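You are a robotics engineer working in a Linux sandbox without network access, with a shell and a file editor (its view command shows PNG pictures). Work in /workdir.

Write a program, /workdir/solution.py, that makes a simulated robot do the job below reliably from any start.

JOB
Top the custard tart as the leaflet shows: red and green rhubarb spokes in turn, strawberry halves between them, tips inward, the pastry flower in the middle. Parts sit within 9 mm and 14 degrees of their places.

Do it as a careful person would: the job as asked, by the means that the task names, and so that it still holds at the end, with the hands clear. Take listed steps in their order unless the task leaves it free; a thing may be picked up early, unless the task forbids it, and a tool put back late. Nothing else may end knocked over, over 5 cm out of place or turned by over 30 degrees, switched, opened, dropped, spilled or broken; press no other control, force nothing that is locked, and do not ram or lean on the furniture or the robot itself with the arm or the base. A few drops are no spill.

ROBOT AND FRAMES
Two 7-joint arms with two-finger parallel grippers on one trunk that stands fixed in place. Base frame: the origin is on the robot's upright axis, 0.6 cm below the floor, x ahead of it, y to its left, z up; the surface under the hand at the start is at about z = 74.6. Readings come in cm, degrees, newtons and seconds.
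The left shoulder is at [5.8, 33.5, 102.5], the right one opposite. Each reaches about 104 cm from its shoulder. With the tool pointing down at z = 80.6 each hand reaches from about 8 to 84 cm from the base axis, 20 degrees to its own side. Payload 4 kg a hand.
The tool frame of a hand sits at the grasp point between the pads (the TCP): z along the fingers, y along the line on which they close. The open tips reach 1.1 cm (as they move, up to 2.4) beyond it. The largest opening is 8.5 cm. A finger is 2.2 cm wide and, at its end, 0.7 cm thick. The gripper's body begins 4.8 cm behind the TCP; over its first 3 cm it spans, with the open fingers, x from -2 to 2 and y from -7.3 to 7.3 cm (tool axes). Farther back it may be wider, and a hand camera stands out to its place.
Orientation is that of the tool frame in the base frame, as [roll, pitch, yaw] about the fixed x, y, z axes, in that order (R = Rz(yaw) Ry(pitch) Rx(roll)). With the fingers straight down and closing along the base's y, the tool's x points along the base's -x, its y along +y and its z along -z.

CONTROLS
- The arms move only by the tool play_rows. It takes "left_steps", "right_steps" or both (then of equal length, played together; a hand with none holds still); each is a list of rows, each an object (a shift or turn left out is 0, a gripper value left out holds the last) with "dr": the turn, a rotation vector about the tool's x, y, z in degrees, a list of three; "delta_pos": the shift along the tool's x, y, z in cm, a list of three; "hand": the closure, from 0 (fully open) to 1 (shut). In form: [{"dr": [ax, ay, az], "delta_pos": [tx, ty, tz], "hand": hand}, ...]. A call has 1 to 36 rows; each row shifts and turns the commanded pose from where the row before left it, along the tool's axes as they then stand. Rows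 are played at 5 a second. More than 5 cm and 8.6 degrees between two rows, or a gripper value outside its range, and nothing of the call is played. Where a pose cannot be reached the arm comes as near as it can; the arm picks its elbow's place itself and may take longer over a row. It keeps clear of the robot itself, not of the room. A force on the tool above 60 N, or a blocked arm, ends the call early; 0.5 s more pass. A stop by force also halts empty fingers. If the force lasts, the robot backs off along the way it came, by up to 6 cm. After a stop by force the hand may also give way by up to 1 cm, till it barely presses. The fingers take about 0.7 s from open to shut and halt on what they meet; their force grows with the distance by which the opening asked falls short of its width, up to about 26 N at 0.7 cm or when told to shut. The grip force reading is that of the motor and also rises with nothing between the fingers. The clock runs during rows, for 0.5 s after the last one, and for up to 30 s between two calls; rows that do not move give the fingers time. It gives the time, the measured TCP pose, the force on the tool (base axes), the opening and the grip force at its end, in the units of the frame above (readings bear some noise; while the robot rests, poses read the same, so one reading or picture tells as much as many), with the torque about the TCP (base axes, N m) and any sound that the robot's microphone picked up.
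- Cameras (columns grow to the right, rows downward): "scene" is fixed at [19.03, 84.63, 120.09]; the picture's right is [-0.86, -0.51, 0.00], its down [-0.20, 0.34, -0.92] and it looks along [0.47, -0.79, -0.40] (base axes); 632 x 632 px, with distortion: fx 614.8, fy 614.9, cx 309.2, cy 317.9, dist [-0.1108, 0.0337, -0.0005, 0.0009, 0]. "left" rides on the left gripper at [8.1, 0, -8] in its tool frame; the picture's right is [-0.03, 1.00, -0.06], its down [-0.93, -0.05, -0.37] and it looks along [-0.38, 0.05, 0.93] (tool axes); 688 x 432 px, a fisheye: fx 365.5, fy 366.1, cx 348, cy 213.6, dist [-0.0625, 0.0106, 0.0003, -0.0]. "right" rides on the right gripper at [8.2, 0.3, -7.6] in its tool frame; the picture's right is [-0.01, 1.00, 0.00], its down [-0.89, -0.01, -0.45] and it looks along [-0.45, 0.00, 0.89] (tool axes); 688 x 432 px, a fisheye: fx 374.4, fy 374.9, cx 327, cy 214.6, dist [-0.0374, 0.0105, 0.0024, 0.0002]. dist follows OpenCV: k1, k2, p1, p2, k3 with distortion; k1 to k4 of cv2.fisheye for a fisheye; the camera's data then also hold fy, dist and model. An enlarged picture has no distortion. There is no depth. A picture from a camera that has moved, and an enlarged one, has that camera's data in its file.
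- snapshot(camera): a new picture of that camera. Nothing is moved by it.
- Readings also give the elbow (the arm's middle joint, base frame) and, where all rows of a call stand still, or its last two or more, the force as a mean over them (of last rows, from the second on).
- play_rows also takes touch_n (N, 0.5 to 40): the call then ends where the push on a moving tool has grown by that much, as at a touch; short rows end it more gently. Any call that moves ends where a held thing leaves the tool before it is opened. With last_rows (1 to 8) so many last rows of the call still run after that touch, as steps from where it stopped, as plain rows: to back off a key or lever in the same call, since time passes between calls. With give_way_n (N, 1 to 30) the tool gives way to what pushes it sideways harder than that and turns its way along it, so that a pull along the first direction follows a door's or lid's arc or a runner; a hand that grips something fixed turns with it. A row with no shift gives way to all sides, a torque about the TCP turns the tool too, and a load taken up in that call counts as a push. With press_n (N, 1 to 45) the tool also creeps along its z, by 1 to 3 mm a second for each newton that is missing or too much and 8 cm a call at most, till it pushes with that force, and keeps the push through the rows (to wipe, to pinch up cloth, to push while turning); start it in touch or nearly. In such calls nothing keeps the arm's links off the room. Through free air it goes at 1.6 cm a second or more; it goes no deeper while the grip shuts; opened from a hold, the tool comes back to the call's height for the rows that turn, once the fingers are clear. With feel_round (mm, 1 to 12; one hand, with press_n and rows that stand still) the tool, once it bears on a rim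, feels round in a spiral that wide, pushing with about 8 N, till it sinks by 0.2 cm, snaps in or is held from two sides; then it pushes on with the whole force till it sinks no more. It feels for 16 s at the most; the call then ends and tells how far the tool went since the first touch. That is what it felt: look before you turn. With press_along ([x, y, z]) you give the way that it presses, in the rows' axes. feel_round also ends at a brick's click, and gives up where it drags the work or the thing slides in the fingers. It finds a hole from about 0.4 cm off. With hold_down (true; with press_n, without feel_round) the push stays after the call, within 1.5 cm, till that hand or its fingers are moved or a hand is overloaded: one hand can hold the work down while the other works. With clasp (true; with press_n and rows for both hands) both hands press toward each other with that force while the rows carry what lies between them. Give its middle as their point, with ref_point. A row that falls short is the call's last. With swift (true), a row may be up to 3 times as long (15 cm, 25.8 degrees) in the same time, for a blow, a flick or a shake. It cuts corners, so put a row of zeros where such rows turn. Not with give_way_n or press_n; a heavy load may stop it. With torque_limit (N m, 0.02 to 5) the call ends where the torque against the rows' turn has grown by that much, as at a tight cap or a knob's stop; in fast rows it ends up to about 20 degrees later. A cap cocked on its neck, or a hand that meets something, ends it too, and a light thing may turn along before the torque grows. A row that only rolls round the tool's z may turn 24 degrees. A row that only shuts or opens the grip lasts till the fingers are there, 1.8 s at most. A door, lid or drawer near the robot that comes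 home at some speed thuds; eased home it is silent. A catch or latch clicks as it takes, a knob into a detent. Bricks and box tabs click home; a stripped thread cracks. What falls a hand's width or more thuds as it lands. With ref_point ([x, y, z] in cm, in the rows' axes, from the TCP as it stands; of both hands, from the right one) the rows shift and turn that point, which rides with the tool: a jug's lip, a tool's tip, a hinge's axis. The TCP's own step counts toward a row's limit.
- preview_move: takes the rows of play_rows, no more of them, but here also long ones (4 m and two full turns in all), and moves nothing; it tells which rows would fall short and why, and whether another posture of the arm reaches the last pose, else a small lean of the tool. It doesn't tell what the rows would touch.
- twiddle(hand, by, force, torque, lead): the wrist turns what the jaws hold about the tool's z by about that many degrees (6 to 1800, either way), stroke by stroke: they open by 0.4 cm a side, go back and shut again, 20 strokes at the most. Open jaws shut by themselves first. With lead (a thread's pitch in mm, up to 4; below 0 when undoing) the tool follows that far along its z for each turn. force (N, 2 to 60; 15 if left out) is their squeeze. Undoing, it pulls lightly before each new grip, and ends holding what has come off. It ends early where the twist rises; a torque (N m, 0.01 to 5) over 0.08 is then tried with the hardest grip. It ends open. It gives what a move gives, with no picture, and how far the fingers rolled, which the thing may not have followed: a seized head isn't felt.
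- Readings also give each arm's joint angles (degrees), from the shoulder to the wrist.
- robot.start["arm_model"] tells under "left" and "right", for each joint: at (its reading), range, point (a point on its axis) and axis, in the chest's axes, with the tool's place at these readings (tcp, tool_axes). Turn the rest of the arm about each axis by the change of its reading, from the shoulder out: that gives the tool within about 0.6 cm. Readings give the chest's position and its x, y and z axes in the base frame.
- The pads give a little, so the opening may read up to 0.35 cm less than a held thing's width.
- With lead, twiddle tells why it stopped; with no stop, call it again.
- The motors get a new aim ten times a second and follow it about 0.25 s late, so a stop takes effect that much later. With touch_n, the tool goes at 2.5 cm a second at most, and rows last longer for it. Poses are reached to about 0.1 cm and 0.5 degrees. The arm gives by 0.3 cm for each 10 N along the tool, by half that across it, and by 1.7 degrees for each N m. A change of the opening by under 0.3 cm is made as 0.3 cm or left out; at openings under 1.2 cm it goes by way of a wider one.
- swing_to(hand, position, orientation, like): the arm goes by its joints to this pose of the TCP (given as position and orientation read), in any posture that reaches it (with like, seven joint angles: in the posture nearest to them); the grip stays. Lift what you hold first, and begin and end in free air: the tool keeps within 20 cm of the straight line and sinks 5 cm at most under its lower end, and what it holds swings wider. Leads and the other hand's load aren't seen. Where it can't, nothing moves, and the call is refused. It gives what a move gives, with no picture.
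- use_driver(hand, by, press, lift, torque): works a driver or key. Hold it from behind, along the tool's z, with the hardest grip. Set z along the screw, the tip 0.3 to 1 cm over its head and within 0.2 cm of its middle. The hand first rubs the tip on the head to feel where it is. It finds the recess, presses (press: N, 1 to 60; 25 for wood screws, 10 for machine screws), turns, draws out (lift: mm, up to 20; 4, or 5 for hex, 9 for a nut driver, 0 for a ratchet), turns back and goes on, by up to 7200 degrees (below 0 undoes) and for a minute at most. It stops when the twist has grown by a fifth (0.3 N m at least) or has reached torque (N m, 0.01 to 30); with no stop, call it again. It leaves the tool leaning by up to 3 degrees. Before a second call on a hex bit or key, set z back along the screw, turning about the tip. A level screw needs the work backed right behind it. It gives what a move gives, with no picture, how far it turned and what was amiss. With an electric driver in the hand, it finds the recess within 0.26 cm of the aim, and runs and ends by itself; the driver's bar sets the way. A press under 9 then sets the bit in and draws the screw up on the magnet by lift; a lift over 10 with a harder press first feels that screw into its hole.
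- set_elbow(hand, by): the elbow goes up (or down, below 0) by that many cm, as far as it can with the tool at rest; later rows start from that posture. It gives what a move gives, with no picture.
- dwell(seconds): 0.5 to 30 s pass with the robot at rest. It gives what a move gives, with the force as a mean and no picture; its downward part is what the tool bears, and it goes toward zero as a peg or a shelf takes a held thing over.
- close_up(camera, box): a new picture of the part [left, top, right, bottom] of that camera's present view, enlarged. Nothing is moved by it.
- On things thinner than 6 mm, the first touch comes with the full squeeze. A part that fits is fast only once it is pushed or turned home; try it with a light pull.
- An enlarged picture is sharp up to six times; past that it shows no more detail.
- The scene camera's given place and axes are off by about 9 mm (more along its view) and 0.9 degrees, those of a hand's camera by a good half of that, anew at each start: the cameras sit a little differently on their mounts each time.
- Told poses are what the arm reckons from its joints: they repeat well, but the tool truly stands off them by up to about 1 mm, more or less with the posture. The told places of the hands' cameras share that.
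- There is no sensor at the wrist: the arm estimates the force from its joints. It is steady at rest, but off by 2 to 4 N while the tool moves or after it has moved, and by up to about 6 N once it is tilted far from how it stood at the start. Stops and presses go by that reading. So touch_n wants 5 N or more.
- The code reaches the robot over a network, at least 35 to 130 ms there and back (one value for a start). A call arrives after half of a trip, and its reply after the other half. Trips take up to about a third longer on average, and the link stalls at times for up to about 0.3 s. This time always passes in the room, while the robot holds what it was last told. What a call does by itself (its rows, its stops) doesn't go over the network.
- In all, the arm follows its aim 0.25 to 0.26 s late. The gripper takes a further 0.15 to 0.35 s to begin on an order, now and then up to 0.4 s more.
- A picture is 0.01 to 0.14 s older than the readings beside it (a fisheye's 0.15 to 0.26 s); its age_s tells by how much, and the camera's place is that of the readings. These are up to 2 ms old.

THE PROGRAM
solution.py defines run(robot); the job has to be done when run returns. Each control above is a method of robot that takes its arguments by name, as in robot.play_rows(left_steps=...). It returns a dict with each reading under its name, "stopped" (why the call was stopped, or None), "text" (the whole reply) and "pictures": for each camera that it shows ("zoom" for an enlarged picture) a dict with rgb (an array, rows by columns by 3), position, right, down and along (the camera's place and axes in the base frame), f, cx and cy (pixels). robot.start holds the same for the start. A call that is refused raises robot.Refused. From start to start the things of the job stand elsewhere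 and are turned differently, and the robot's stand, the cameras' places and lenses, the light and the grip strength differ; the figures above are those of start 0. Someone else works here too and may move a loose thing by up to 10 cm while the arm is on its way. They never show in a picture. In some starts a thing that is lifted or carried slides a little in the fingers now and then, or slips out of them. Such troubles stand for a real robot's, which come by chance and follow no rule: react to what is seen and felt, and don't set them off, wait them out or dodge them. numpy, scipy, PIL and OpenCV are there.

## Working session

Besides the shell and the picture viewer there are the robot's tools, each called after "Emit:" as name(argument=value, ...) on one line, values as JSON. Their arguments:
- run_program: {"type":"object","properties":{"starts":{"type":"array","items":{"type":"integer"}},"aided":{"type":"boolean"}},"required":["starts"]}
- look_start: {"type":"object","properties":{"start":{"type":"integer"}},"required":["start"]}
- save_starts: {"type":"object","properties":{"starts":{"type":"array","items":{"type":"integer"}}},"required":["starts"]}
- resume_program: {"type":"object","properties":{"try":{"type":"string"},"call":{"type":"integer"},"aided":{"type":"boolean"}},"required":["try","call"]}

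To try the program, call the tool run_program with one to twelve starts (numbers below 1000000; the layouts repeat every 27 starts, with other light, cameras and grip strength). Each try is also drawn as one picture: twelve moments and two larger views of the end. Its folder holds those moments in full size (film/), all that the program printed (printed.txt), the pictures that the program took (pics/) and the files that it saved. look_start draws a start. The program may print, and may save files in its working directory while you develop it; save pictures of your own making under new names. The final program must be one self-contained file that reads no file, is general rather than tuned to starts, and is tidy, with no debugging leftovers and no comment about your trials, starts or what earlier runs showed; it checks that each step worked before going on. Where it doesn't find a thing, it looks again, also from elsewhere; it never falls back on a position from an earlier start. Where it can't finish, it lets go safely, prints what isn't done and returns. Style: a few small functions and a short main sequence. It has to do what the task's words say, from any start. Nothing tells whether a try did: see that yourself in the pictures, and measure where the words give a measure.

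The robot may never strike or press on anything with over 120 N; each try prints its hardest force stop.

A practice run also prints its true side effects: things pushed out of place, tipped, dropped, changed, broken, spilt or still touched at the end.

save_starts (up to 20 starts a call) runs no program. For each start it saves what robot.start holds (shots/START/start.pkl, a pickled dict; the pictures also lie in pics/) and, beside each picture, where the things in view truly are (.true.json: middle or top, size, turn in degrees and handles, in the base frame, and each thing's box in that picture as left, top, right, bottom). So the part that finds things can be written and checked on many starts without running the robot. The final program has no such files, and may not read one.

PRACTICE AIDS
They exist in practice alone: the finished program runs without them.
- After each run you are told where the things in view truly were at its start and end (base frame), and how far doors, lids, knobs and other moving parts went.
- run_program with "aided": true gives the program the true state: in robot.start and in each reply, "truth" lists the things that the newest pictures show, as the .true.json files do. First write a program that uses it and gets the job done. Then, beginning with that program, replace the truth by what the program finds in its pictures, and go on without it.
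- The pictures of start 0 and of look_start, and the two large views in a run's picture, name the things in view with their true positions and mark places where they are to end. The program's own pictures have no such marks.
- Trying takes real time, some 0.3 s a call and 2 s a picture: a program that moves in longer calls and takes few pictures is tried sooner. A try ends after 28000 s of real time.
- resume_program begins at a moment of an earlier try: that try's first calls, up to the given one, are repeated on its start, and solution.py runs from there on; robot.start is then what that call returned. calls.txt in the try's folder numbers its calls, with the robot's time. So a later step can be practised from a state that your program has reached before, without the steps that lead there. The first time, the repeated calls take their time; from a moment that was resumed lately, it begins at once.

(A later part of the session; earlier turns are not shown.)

```bash
cd /workdir && wc dev/p1.py dev/p2.py dev/p3.py && cat dev/p1.py
```

```text
  688  4027 33589 dev/p1.py
  574  3332 27844 dev/p2.py
   94   692  5713 dev/p3.py
 1356  8051 67146 total
"""Top the custard tart as the leaflet shows: flower, red spokes, green spokes, strawberries.

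Lengths are in cm and angles in degrees. A pose is a 4 x 4 matrix in the base frame. A part's
own frame lies in the middle of its flat underside, with x along it (toward a berry's tip).
"""
import copy
import itertools
import math
from collections import Counter, namedtuple
from dataclasses import dataclass, field

import cv2
import numpy as np
from scipy import ndimage
from scipy.optimize import least_squares, linear_sum_assignment, minimize
from scipy.spatial import ConvexHull, cKDTree
from scipy.spatial.transform import Rotation

# The leaflet's plan and the sizes of the things; heights count from the table top.
SPOKE_RADIUS, BERRY_RADIUS = 6.4, 8.15
RIM_OUTER, RIM_INNER, FLUTES, FLUTE_DEPTH = 11.28, 10.38, 40, 0.12
BOARD_TOP, CUSTARD_TOP, RIM_TOP = 0.8, 2.0, 2.7
BOARD_SIZE = np.array([25, 20])
LEAFLET_WIDTH, LEAFLET_BACK, LEAFLET_HEIGHT = 40.6, 15.0, 26.8
FLOWER, RED, GREEN, BERRY = "pastry flower", "red rhubarb", "green rhubarb", "strawberry half"
SHIFT_ALLOWED, TURN_ALLOWED = 0.65, 11               # the job's tolerances, less what the cameras may err
FULL_GAP = 8.5


# ---------------------------------------------------------------- geometry

def pose(position=(0, 0, 0), yaw=0.0, pitch=0.0, roll=0.0):
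    """A pose, or a stack of poses where the angles are arrays."""
    angles = np.stack(np.broadcast_arrays(roll, pitch, yaw), -1)
    matrix = np.tile(np.eye(4), (*angles.shape[:-1], 1, 1))
    matrix[..., :3, :3] = Rotation.from_euler("xyz", angles, degrees=True).as_matrix()
    matrix[..., :3, 3] = position
    return matrix


def nudge(vector):
    """The pose given by a shift and a rotation vector in radians."""
    matrix = np.eye(4)
    matrix[:3, :3] = cv2.Rodrigues(np.array(vector[3:], float))[0]
    matrix[:3, 3] = vector[:3]
    return matrix


def moved(frame, points):
    """Points given in a frame, or in each frame of a stack, as they lie in the base frame."""
    points = np.asarray(points)
    origin = frame[..., None, :3, 3] if frame.ndim == 3 and points.ndim == 2 else frame[..., :3, 3]
    return (frame[..., :3, :3] @ points if points.ndim == 1 else points @ frame[..., :3, :3].swapaxes(-1, -2)) + origin


def yaw_of(frame):
    return math.degrees(math.atan2(frame[1, 0], frame[0, 0]))


def tilt_of(frame):
    return math.degrees(math.acos(np.clip(frame[2, 2], -1, 1)))


def wrap(angle, period=360):
    return (angle + period / 2) % period - period / 2


def apart(a, b):
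    """The distance as seen from above."""
    return np.linalg.norm(np.asarray(a)[..., :2] - np.asarray(b)[..., :2], axis=-1)


def ring(radius, height, count):
    angle = np.arange(count) * 2 * np.pi / count
    return np.stack([radius * np.cos(angle), radius * np.sin(angle), np.full(count, height)], -1)


def grid(low, high, height, step):
    x, y = np.mgrid[low[0]:high[0]:step, low[1]:high[1]:step]
    return np.stack([x, y, np.full(x.shape, height)], -1)


# ---------------------------------------------------------------- shapes of the parts

class Shape:
    """A part's body, and points along the edges of its convex, coloured portion."""

    def __init__(self, colour, symmetry, corners, body=None, toppled=()):
        self.colour, self.symmetry = colour, symmetry
        hull = ConvexHull(corners)
        points, normals = [], []
        for face, (triangle, neighbours) in enumerate(zip(hull.simplices, hull.neighbors)):
            for corner, other in enumerate(neighbours):
                pair = hull.equations[[face, other], :3]
                if face < other and pair[0] @ pair[1] < 0.99999:
                    a, b = corners[np.delete(triangle, corner)]
                    count = math.ceil(np.linalg.norm(a - b) / 0.25)
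                    points += [a + (b - a) * (i + 0.5) / count for i in range(count)]
                    normals += [pair] * count
        self.points, self.normals = np.array(points), np.array(normals)
        self.skin = abs(self.normals[..., 0]) < 0.999          # cut ends are pale
        self.body = self.points if body is None else body
        self.faces = ConvexHull(self.body).equations
        self.middle = (self.body.min(0) + self.body.max(0)) / 2
        self.rests = [self.resting(pitch, roll) for pitch, roll in ((0, 0), *toppled)]

    def resting(self, pitch, roll):
        """The pose in which it lies so turned, with its middle over the origin."""
        turn = pose(pitch=pitch, roll=roll) @ pose(-self.middle)
        return pose([0, 0, -moved(turn, self.body)[:, 2].min()]) @ turn


def loft(profile, section):
    return np.array([(x, scale * y, scale * z) for x, scale in profile for y, z in section])


def make_shapes():
    arch = np.linspace(0, np.pi, 11)
    berry = loft([(1.6, 0), (1.55, 0.26), (1.43, 0.48), (1.1, 0.82), (0.7, 1.09), (0.3, 1.26),
                  (-0.1, 1.36), (-0.5, 1.4), (-0.9, 1.36), (-1.3, 1.25), (-1.6, 1.03)],
                 list(zip(np.cos(arch), 1.06 * np.sin(arch))))
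    side = [(0.9, 0), (0.9, 0.55), (0.8, 0.98), (0.58, 1.25), (0.22, 1.4)]
    stick = loft([(-2.9, 1), (2.9, 1)], side + [(-y, z) for y, z in side])
    jam = np.vstack([ring(0.83, 0.92, 20), ring(0.7, 1.1, 20), ring(0.3, 1.2, 20)])
    pastry = np.vstack([ring(r, z, 40) for r, z in ((2.35, 0), (2.35, 0.9), (1.6, 1), (0.7, 1.2))])
    rolled = [(0, roll) for roll in (97, -97, 121, -121, 180)]
    return {FLOWER: Shape("red", 45, jam, pastry),
            RED: Shape("red", 180, stick, toppled=rolled),
            GREEN: Shape("green", 180, stick, toppled=rolled),
            BERRY: Shape("red", 360, berry, toppled=[(-89.9, 0)])}


def make_cut_face():
    """Points on and around a berry's cut face, and how red they are: a red rim round a pale core."""
    points = grid((-1.5, -1.8), (2.0, 1.9), 0.2, 0.15)
    outline = ConvexHull(SHAPES[BERRY].body[:, :2]).equations
    depth = -(points[..., :2] @ outline[:, :2].T + outline[:, 2]).max(-1)
    from_core = np.hypot(np.maximum(points[..., 0] - 0.75, 0), points[..., 1])
    redness = np.interp(depth, [-0.1, 0.05], [0, 1]) * np.interp(from_core, [0.3, 0.75, 1.3], [0, 0.8, 1])
    return points, ndimage.gaussian_filter(redness, 1), depth > -0.35


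SHAPES = make_shapes()
CUT_FACE = make_cut_face()


@dataclass(eq=False)
class Part:
    kind: str
    pose: np.ndarray

    @property
    def shape(self):
        return SHAPES[self.kind]

    @property
    def middle(self):
        return moved(self.pose, self.shape.middle)

    @property
    def body(self):
        return moved(self.pose, self.shape.body)

    @property
    def face_up(self):
        return self.kind == BERRY and tilt_of(self.pose) > 115

    @property
    def is_dome(self):
        """Whether it is widest at its foot, so that the fingers hold it only there."""
        return self.kind == BERRY and tilt_of(self.pose) < 60


def tip_reach(gap):
    """How far the fingertips stand out beyond the TCP."""
    return float(np.interp(gap, [1.8, 2.8, 4, 6, 7.3, FULL_GAP], [2.43, 2.38, 2.27, 1.92, 1.58, 1.1]))


# ---------------------------------------------------------------- pictures
< truncated lines 230-453 >
...  return tensor * view.sees(area)


def rough_tart(views, height, step=0.2):
    """The middle of the best circle of the rim's size."""
    area = grid(*WORK_AREA, height, step)
    x, y = np.mgrid[-60:61, -60:61] * step
    radius = np.hypot(x, y) + 1e-6
    band = ((radius > RIM_INNER - 0.3) & (radius < RIM_OUTER + 0.3)) / radius ** 2
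    score = 0
    for view in views:
        xx, xy, yy = edge_map(view, area)
        strength = xx + yy + 0.06 ** 2
        score += cv2.filter2D((xx - yy) / strength, -1, band * (x * x - y * y), borderType=cv2.BORDER_CONSTANT)
        score += cv2.filter2D(2 * xy / strength, -1, band * 2 * x * y, borderType=cv2.BORDER_CONSTANT)
    return area[np.unravel_index(score.argmax(), score.shape)]


def fit_rim(views, middle):
    """Match both edges of the fluted rim near a guess: its middle, a crest's direction, and how well it shows."""
    outward = ring(1, 0, 6 * FLUTES + 1)
    angle = np.arctan2(outward[:, 1], outward[:, 0])

    def mismatch(guess):
        wave = FLUTE_DEPTH * np.cos(FLUTES * (angle - guess[2] / RIM_OUTER))
        radii = np.add.outer(np.add.outer([RIM_INNER, RIM_OUTER], [-0.08, 0.08]), wave)
        darkening = []
        for view in views:
            points = radii[..., None] * outward + middle + [*guess[:2], RIM_TOP - CUSTARD_TOP]
            points[0, :, outward @ (view.eye - middle) < RIM_INNER, 2] = middle[2]      # the wall's foot shows
            brightness = view.sample(view.log[..., 1], points)
            darkening += list((brightness[:, 0] - brightness[:, 1])[view.sees(points[:, 0])])
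        return -np.tanh(np.array(darkening) / 0.15).sum() / max(len(darkening), 4 * FLUTES)

    shifts = np.arange(-1.2, 1.3, 0.3)
    start = np.array(min(itertools.product(shifts, shifts, (0, 0.6, 1.2)), key=mismatch))
    best = minimize(mismatch, start, method="Nelder-Mead",
                    options=dict(initial_simplex=start + 0.15 * np.eye(4, 3, -1), xatol=0.01))
    return middle + [*best.x[:2], 0], math.degrees(best.x[2] / RIM_OUTER), -best.fun


def best_match(views, middle, low, high, yaws, score_of, step=0.2):
    """The pose at which a pattern of greyness scores best, between low and high from a middle."""
    corner = middle - 62
    _, whole = vote(views, grid(corner, middle + 62, middle[2], step), lambda view: view.greyness)
    best = -np.inf, None
    for yaw in yaws:
        area = moved(pose(middle + [*np.add(low, high) / 2, 0], yaw), grid((-36, -36), (36, 36), 0, step))
        score = score_of(ndimage.map_coordinates(whole, np.moveaxis(area - corner, -1, 0)[:2] / step, order=1), step)
        score[~(((area - middle)[..., :2] > low) & ((area - middle)[..., :2] < high)).all(-1)] = -np.inf
        if score.max() > best[0]:
            best = score.max(), pose(area[np.unravel_index(score.argmax(), score.shape)], yaw)
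    return best[1]


def rises(grey, axis):
    return np.tanh(ndimage.gaussian_filter1d(grey, 1.2, axis, order=1) / 0.08)


def find_leaflet(views, tart_foot):
    """The middle of the leaflet's foot: a white edge of known length behind the tart."""
    def score(grey, step):
        edge, length = rises(grey, 0), round(LEAFLET_WIDTH / step)
        return 2 * ndimage.uniform_filter1d(edge, length, 1) - ndimage.uniform_filter1d(edge, length + 30, 1)

    return best_match(views, tart_foot, (9, -13), (32, 13), range(-20, 21), score)


def find_board(views, level, side):
    """The middle of the grey board on one side of the tart."""
    def score(grey, step):
        cells, total = (BOARD_SIZE / step).astype(int), 0
        for axis in (0, 1):
            edge = ndimage.uniform_filter1d(rises(grey, axis), cells[1 - axis], 1 - axis)
            total += np.roll(edge, cells[axis] // 2, axis) - np.roll(edge, -(cells[axis] // 2), axis)
        return total

    return best_match(views, level, (-16, 28 * side - 12), (16, 28 * side + 12), np.arange(-90, 90, 1.5), score)


# ---------------------------------------------------------------- a camera's mount

def patch_rays(view, height):
    """Lines of sight to the middles of the colour patches that are as large as a part."""
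    mask = np.minimum(view.edges["red"], view.edges["green"]) < 0
    _, labels, stats, middles = cv2.connectedComponentsWithStats(mask.astype(np.uint8))
    rays = view.rays(middles)
    rays /= np.linalg.norm(rays, axis=1, keepdims=True)
    steepness = np.maximum(-rays @ view.camera[2, :3], 0.1)
    size = stats[:, cv2.CC_STAT_AREA] * ((view.eye[2] - height) / steepness / view.picture["f"]) ** 2
    whole = ~np.isin(np.arange(len(rays)), labels[view.free == 0])
    return rays[whole & (size > 4) & (size < 14) & (steepness > 0.6)]


def rough_mount(views, height):
    """The mount error with which the views agree on where the colour patches lie."""
    sights = [patch_rays(view, height) for view in views]

    def disagreement(vector):
        spots = []
        for view, rays in zip(views, sights):
            camera = view.told @ nudge(vector)
            rays = rays @ camera[:3, :3].T
            spots.append((camera[:3, 3] + rays * (height - camera[2, 3]) / rays[:, 2:])[:, :2])
        gaps = np.vstack([(a[:, None] - b).reshape(-1, 2) for a, b in itertools.combinations(spots, 2)])
        return gaps

    vector, spread = np.zeros(6), np.array([0.5, 0.5, 0.5, 0.01, 0.01, 0.01])
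    for limit in (2.5, 1.2, 0.7):
        same = np.linalg.norm(disagreement(vector), axis=1) < limit
        vector = least_squares(lambda v: np.append(disagreement(v)[same], 0.15 * v / spread), vector,
                               x_scale=spread, loss="soft_l1", f_scale=0.15).x
    return nudge(vector)


def refine_mount(mount, views, parts):
    """Fit the mount error together with the places of parts that lie flat."""
    parts = [part for part in parts if tilt_of(part.pose) < 1 and part.kind != FLOWER]
    for _ in range(4):
        stiffness, pull = np.diag(np.array([0.5, 0.5, 0.5, 0.01, 0.01, 0.01]) ** -2), np.zeros(6)
        for part in parts:
            blocks = []
            for view in views:
                points, errors, slopes = outline_errors(part, view)
                axes = view.camera[:3, :3]
                blocks.append(np.column_stack([
                    slopes[:, :2], np.cross(points - part.middle, slopes)[:, 2], np.ones(len(points)),
                    slopes @ axes, np.cross(points - view.eye, slopes) @ axes, errors])
                    * robust_weights(errors, 0.1)[:, None])
            own, rest = np.hsplit(np.vstack(blocks), [4])
            rest = rest - own @ np.linalg.lstsq(own, rest, rcond=None)[0]
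            stiffness += rest[:, :6].T @ rest[:, :6]
            pull += rest[:, :6].T @ rest[:, 6]
        mount = mount @ nudge(np.linalg.solve(stiffness, pull))
        for view in views:
            view.set_mount(mount)
        parts = [fit(part, views, LEVEL, 3) for part in parts]
    return mount


# ---------------------------------------------------------------- what is known of the table

def places(tart):
    """The parts as they are to lie, in the order of the leaflet's steps."""
    def spread(kind, radius, angles):
        return [Part(kind, tart @ pose(yaw=angle) @ pose([radius, 0, 0], 180)) for angle in angles]

    return ([Part(FLOWER, tart)] + spread(RED, SPOKE_RADIUS, range(0, 360, 90))
            + spread(GREEN, SPOKE_RADIUS, range(45, 360, 90)) + spread(BERRY, BERRY_RADIUS, np.arange(22.5, 360, 45)))


def offset(part, place):
    """How far a part is from filling a place; 1 is as far as is allowed."""
    if part.kind != place.kind:
        return np.inf
    turn = max(abs(wrap(yaw_of(part.pose) - yaw_of(place.pose), part.shape.symmetry)), tilt_of(part.pose))
    return max(apart(part.middle, place.middle) / SHIFT_ALLOWED, turn / TURN_ALLOWED)


@dataclass
class Scene:
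    table: float
    tart: np.ndarray = None                             # on the custard's middle, x along a red spoke
    leaflet: np.ndarray = None
    boards: list = None
    parts: list = field(default_factory=list)
    failures: list = field(default_factory=list)        # tool poses at which a step went wrong
    inspections: int = 0

    def on_tart(self, points):
        return apart(points, self.tart[:3, 3]) < RIM_OUTER

    def open_places(self):
        return [place for place in places(self.tart) if all(offset(part, place) > 1 for part in self.parts)]

    def loose_parts(self):
        plan = places(self.tart)
        return [part for part in self.parts if all(offset(part, place) > 1 for place in plan)]

    def lacks_parts(self):
        return bool(Counter(place.kind for place in places(self.tart)) - Counter(part.kind for part in self.parts))

    def behind_leaflet(self, points):
        local = moved(np.linalg.inv(self.leaflet), points)
        return (local[..., 0] > 0) & (abs(local[..., 1]) < LEAFLET_WIDTH / 2 + 0.3 * local[..., 0])

    def locate_tart(self, views):
        middle, crest, clarity = fit_rim(views, rough_tart(views, self.table + CUSTARD_TOP))
        if clarity > CLEAR_RIM:
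            facing = 0 if self.tart is None else yaw_of(self.tart)
            self.tart = pose(middle, facing + wrap(crest - facing, 360 / FLUTES))
        return clarity > CLEAR_RIM

    def align_pattern(self):
        """Turn the pattern by whole flutes, if that suits the parts on the tart better."""
        def mismatch(tart):
            plan = places(tart)
            return sum(min(1.5, *(offset(part, place) for place in plan)) for part in self.parts if self.on_tart(part.middle))

        turns = sorted(wrap(np.arange(FLUTES) * 360 / FLUTES), key=abs)[:FLUTES // 4]
        self.tart = min(self.tart @ pose(yaw=turns), key=mismatch)

    def locate_fixtures(self, views):
        foot = self.tart[:3, 3] - [0, 0, CUSTARD_TOP]
        self.leaflet = find_leaflet(views, foot)
        self.boards = [find_board(views, foot + [0, 0, BOARD_TOP], side) for side in (1, -1)]

    def depth_on_board(self, spot):
        """How far a spot lies inside a board's edge; below zero outside it."""
        return max((BOARD_SIZE / 2 - abs(moved(np.linalg.inv(board), spot)[:2])).min() for board in self.boards)

    def levels_at(self, spot, doubt):
        """The heights of the surfaces on which a part may rest whose middle is within doubt of this spot."""
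        if self.on_tart(spot):
            return [self.table + CUSTARD_TOP]
        depth = self.depth_on_board(spot)
        return [self.table + top for top, fits in ((0, depth < doubt - 0.7), (BOARD_TOP, depth > -doubt)) if fits]

    def explanations(self, colour, spots, views):
        """Parts that may make a colour patch, lying flat, leaning or toppled, each with the odds against it."""
        level = np.mean(self.levels_at(spots[0], 2))
        guesses = [[Part(kind, pose([*spot[:2], level], yaw)) for spot in spots for yaw in range(0, shape.symmetry, 45)]
                   for kind, shape in SHAPES.items() if shape.colour == colour]
        leaning = min((fit(best_fit(parts, views), views) for parts in guesses), key=lambda part: misfit(part, views))
        shape, spot = leaning.shape, leaning.middle
        frames = [pose([*spot[:2], z], yaw_of(leaning.pose) + turn) for z in self.levels_at(spot, 0.5)
                  for turn in range(0, 360, 60 if leaning.kind == BERRY else 360)]
        propped = self.depth_on_board(spot) < -0.25 and max(map(self.depth_on_board, leaning.body[::3])) > -0.15
        return [(1.2 if propped else 1.6, leaning)] + [
            (odds, best_fit([Part(leaning.kind, frame @ rest) for frame in frames for rest in rests], views))
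            for odds, rests in ((1, shape.rests[:1]), (1.35 if propped else 1.05, shape.rests[1:])) if rests]

    def area_around(self, spot, reach):
        """A grid at about the height of the parts that lie there."""
        area = grid(spot - reach, spot + reach, self.table + BOARD_TOP + 0.5, 0.2)
        area[self.on_tart(area), 2] = self.table + CUSTARD_TOP + 0.8
        return area

    def upturned_berries(self, views, spot, reach):
        """Berries near a spot that lie with their cut face up, and so make no solid red patch."""
        unexplained, rest = [view.without(self.parts) for view in views], SHAPES[BERRY].resting(12, 180)
        parts = [best_fit([Part(BERRY, pose([*at[:2], z], yaw) @ rest) for z in self.levels_at(at, 0.5)], unexplained)
                 for at, yaw in cut_faces(views, self.area_around(spot, reach + 2))
                 if apart(at, spot) < reach and not self.behind_leaflet(at)]
        return [part for part in parts if misfit(part, unexplained) < GOOD_FIT]

    def add(self, part):
        """Take a part for real if there is room for it."""
        if room := not any(overlap(part, other) for other in self.parts):
            self.parts.append(part)
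        return room

    def confirm(self, part, views):
        """Correct a part's pose by new views, or forget the part if they do not show it so."""
        self.parts.remove(part)
        unexplained = [view.without(self.parts) for view in views]
        found = fit(part, unexplained, LEVEL)
        if misfit(found, unexplained) > POOR_FIT or apart(found.middle, part.middle) > 1:
            return False
        if misfit(found, unexplained) > SURE_FIT and not found.face_up:
            rivals = self.explanations(part.shape.colour, [found.middle], unexplained)
            if likeliest([(0.7, found), *rivals], unexplained) is not found or self.upturned_berries(views, found.middle, 1):
                return False
        part.pose = found.pose
        self.parts.append(part)
        return True

    def locate_parts(self, views, spot, reach=22, checked=14):
        """Check the known parts around a spot, and add those that are new."""
        for part in [part for part in self.parts if apart(part.middle, spot) < checked]:
            self.confirm(part, views)
        for part in self.upturned_berries(views, spot, reach):
            self.add(part)
        area = self.area_around(spot, reach)
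        for colour in ("red", "green"):
            unexplained = [view.without(self.parts) for view in views]
            seen, share = vote(unexplained, area, lambda view: view.edges[colour] < 1)
            patches = (seen > 1) & (share > 0.7) & ~self.behind_leaflet(area) & (apart(area, spot) < reach)
            while (depth := ndimage.distance_transform_edt(patches)).max() > 1.5:
                peak = area[np.unravel_index((ndimage.uniform_filter(depth, 3) * patches).argmax(), depth.shape)]
                spots = [peak, area[patches & (apart(area, peak) < 4)].mean(0)]
                patches &= apart(area, peak) > 1.2
                part = likeliest(self.explanations(colour, spots, unexplained), unexplained)
                if misfit(part, unexplained) < GOOD_FIT and self.add(part):
                    unexplained = [view.without([part]) for view in unexplained]
                    patches[patches] = cKDTree(part.body[:, :2]).query(area[patches][:, :2])[0] > 0.6
```

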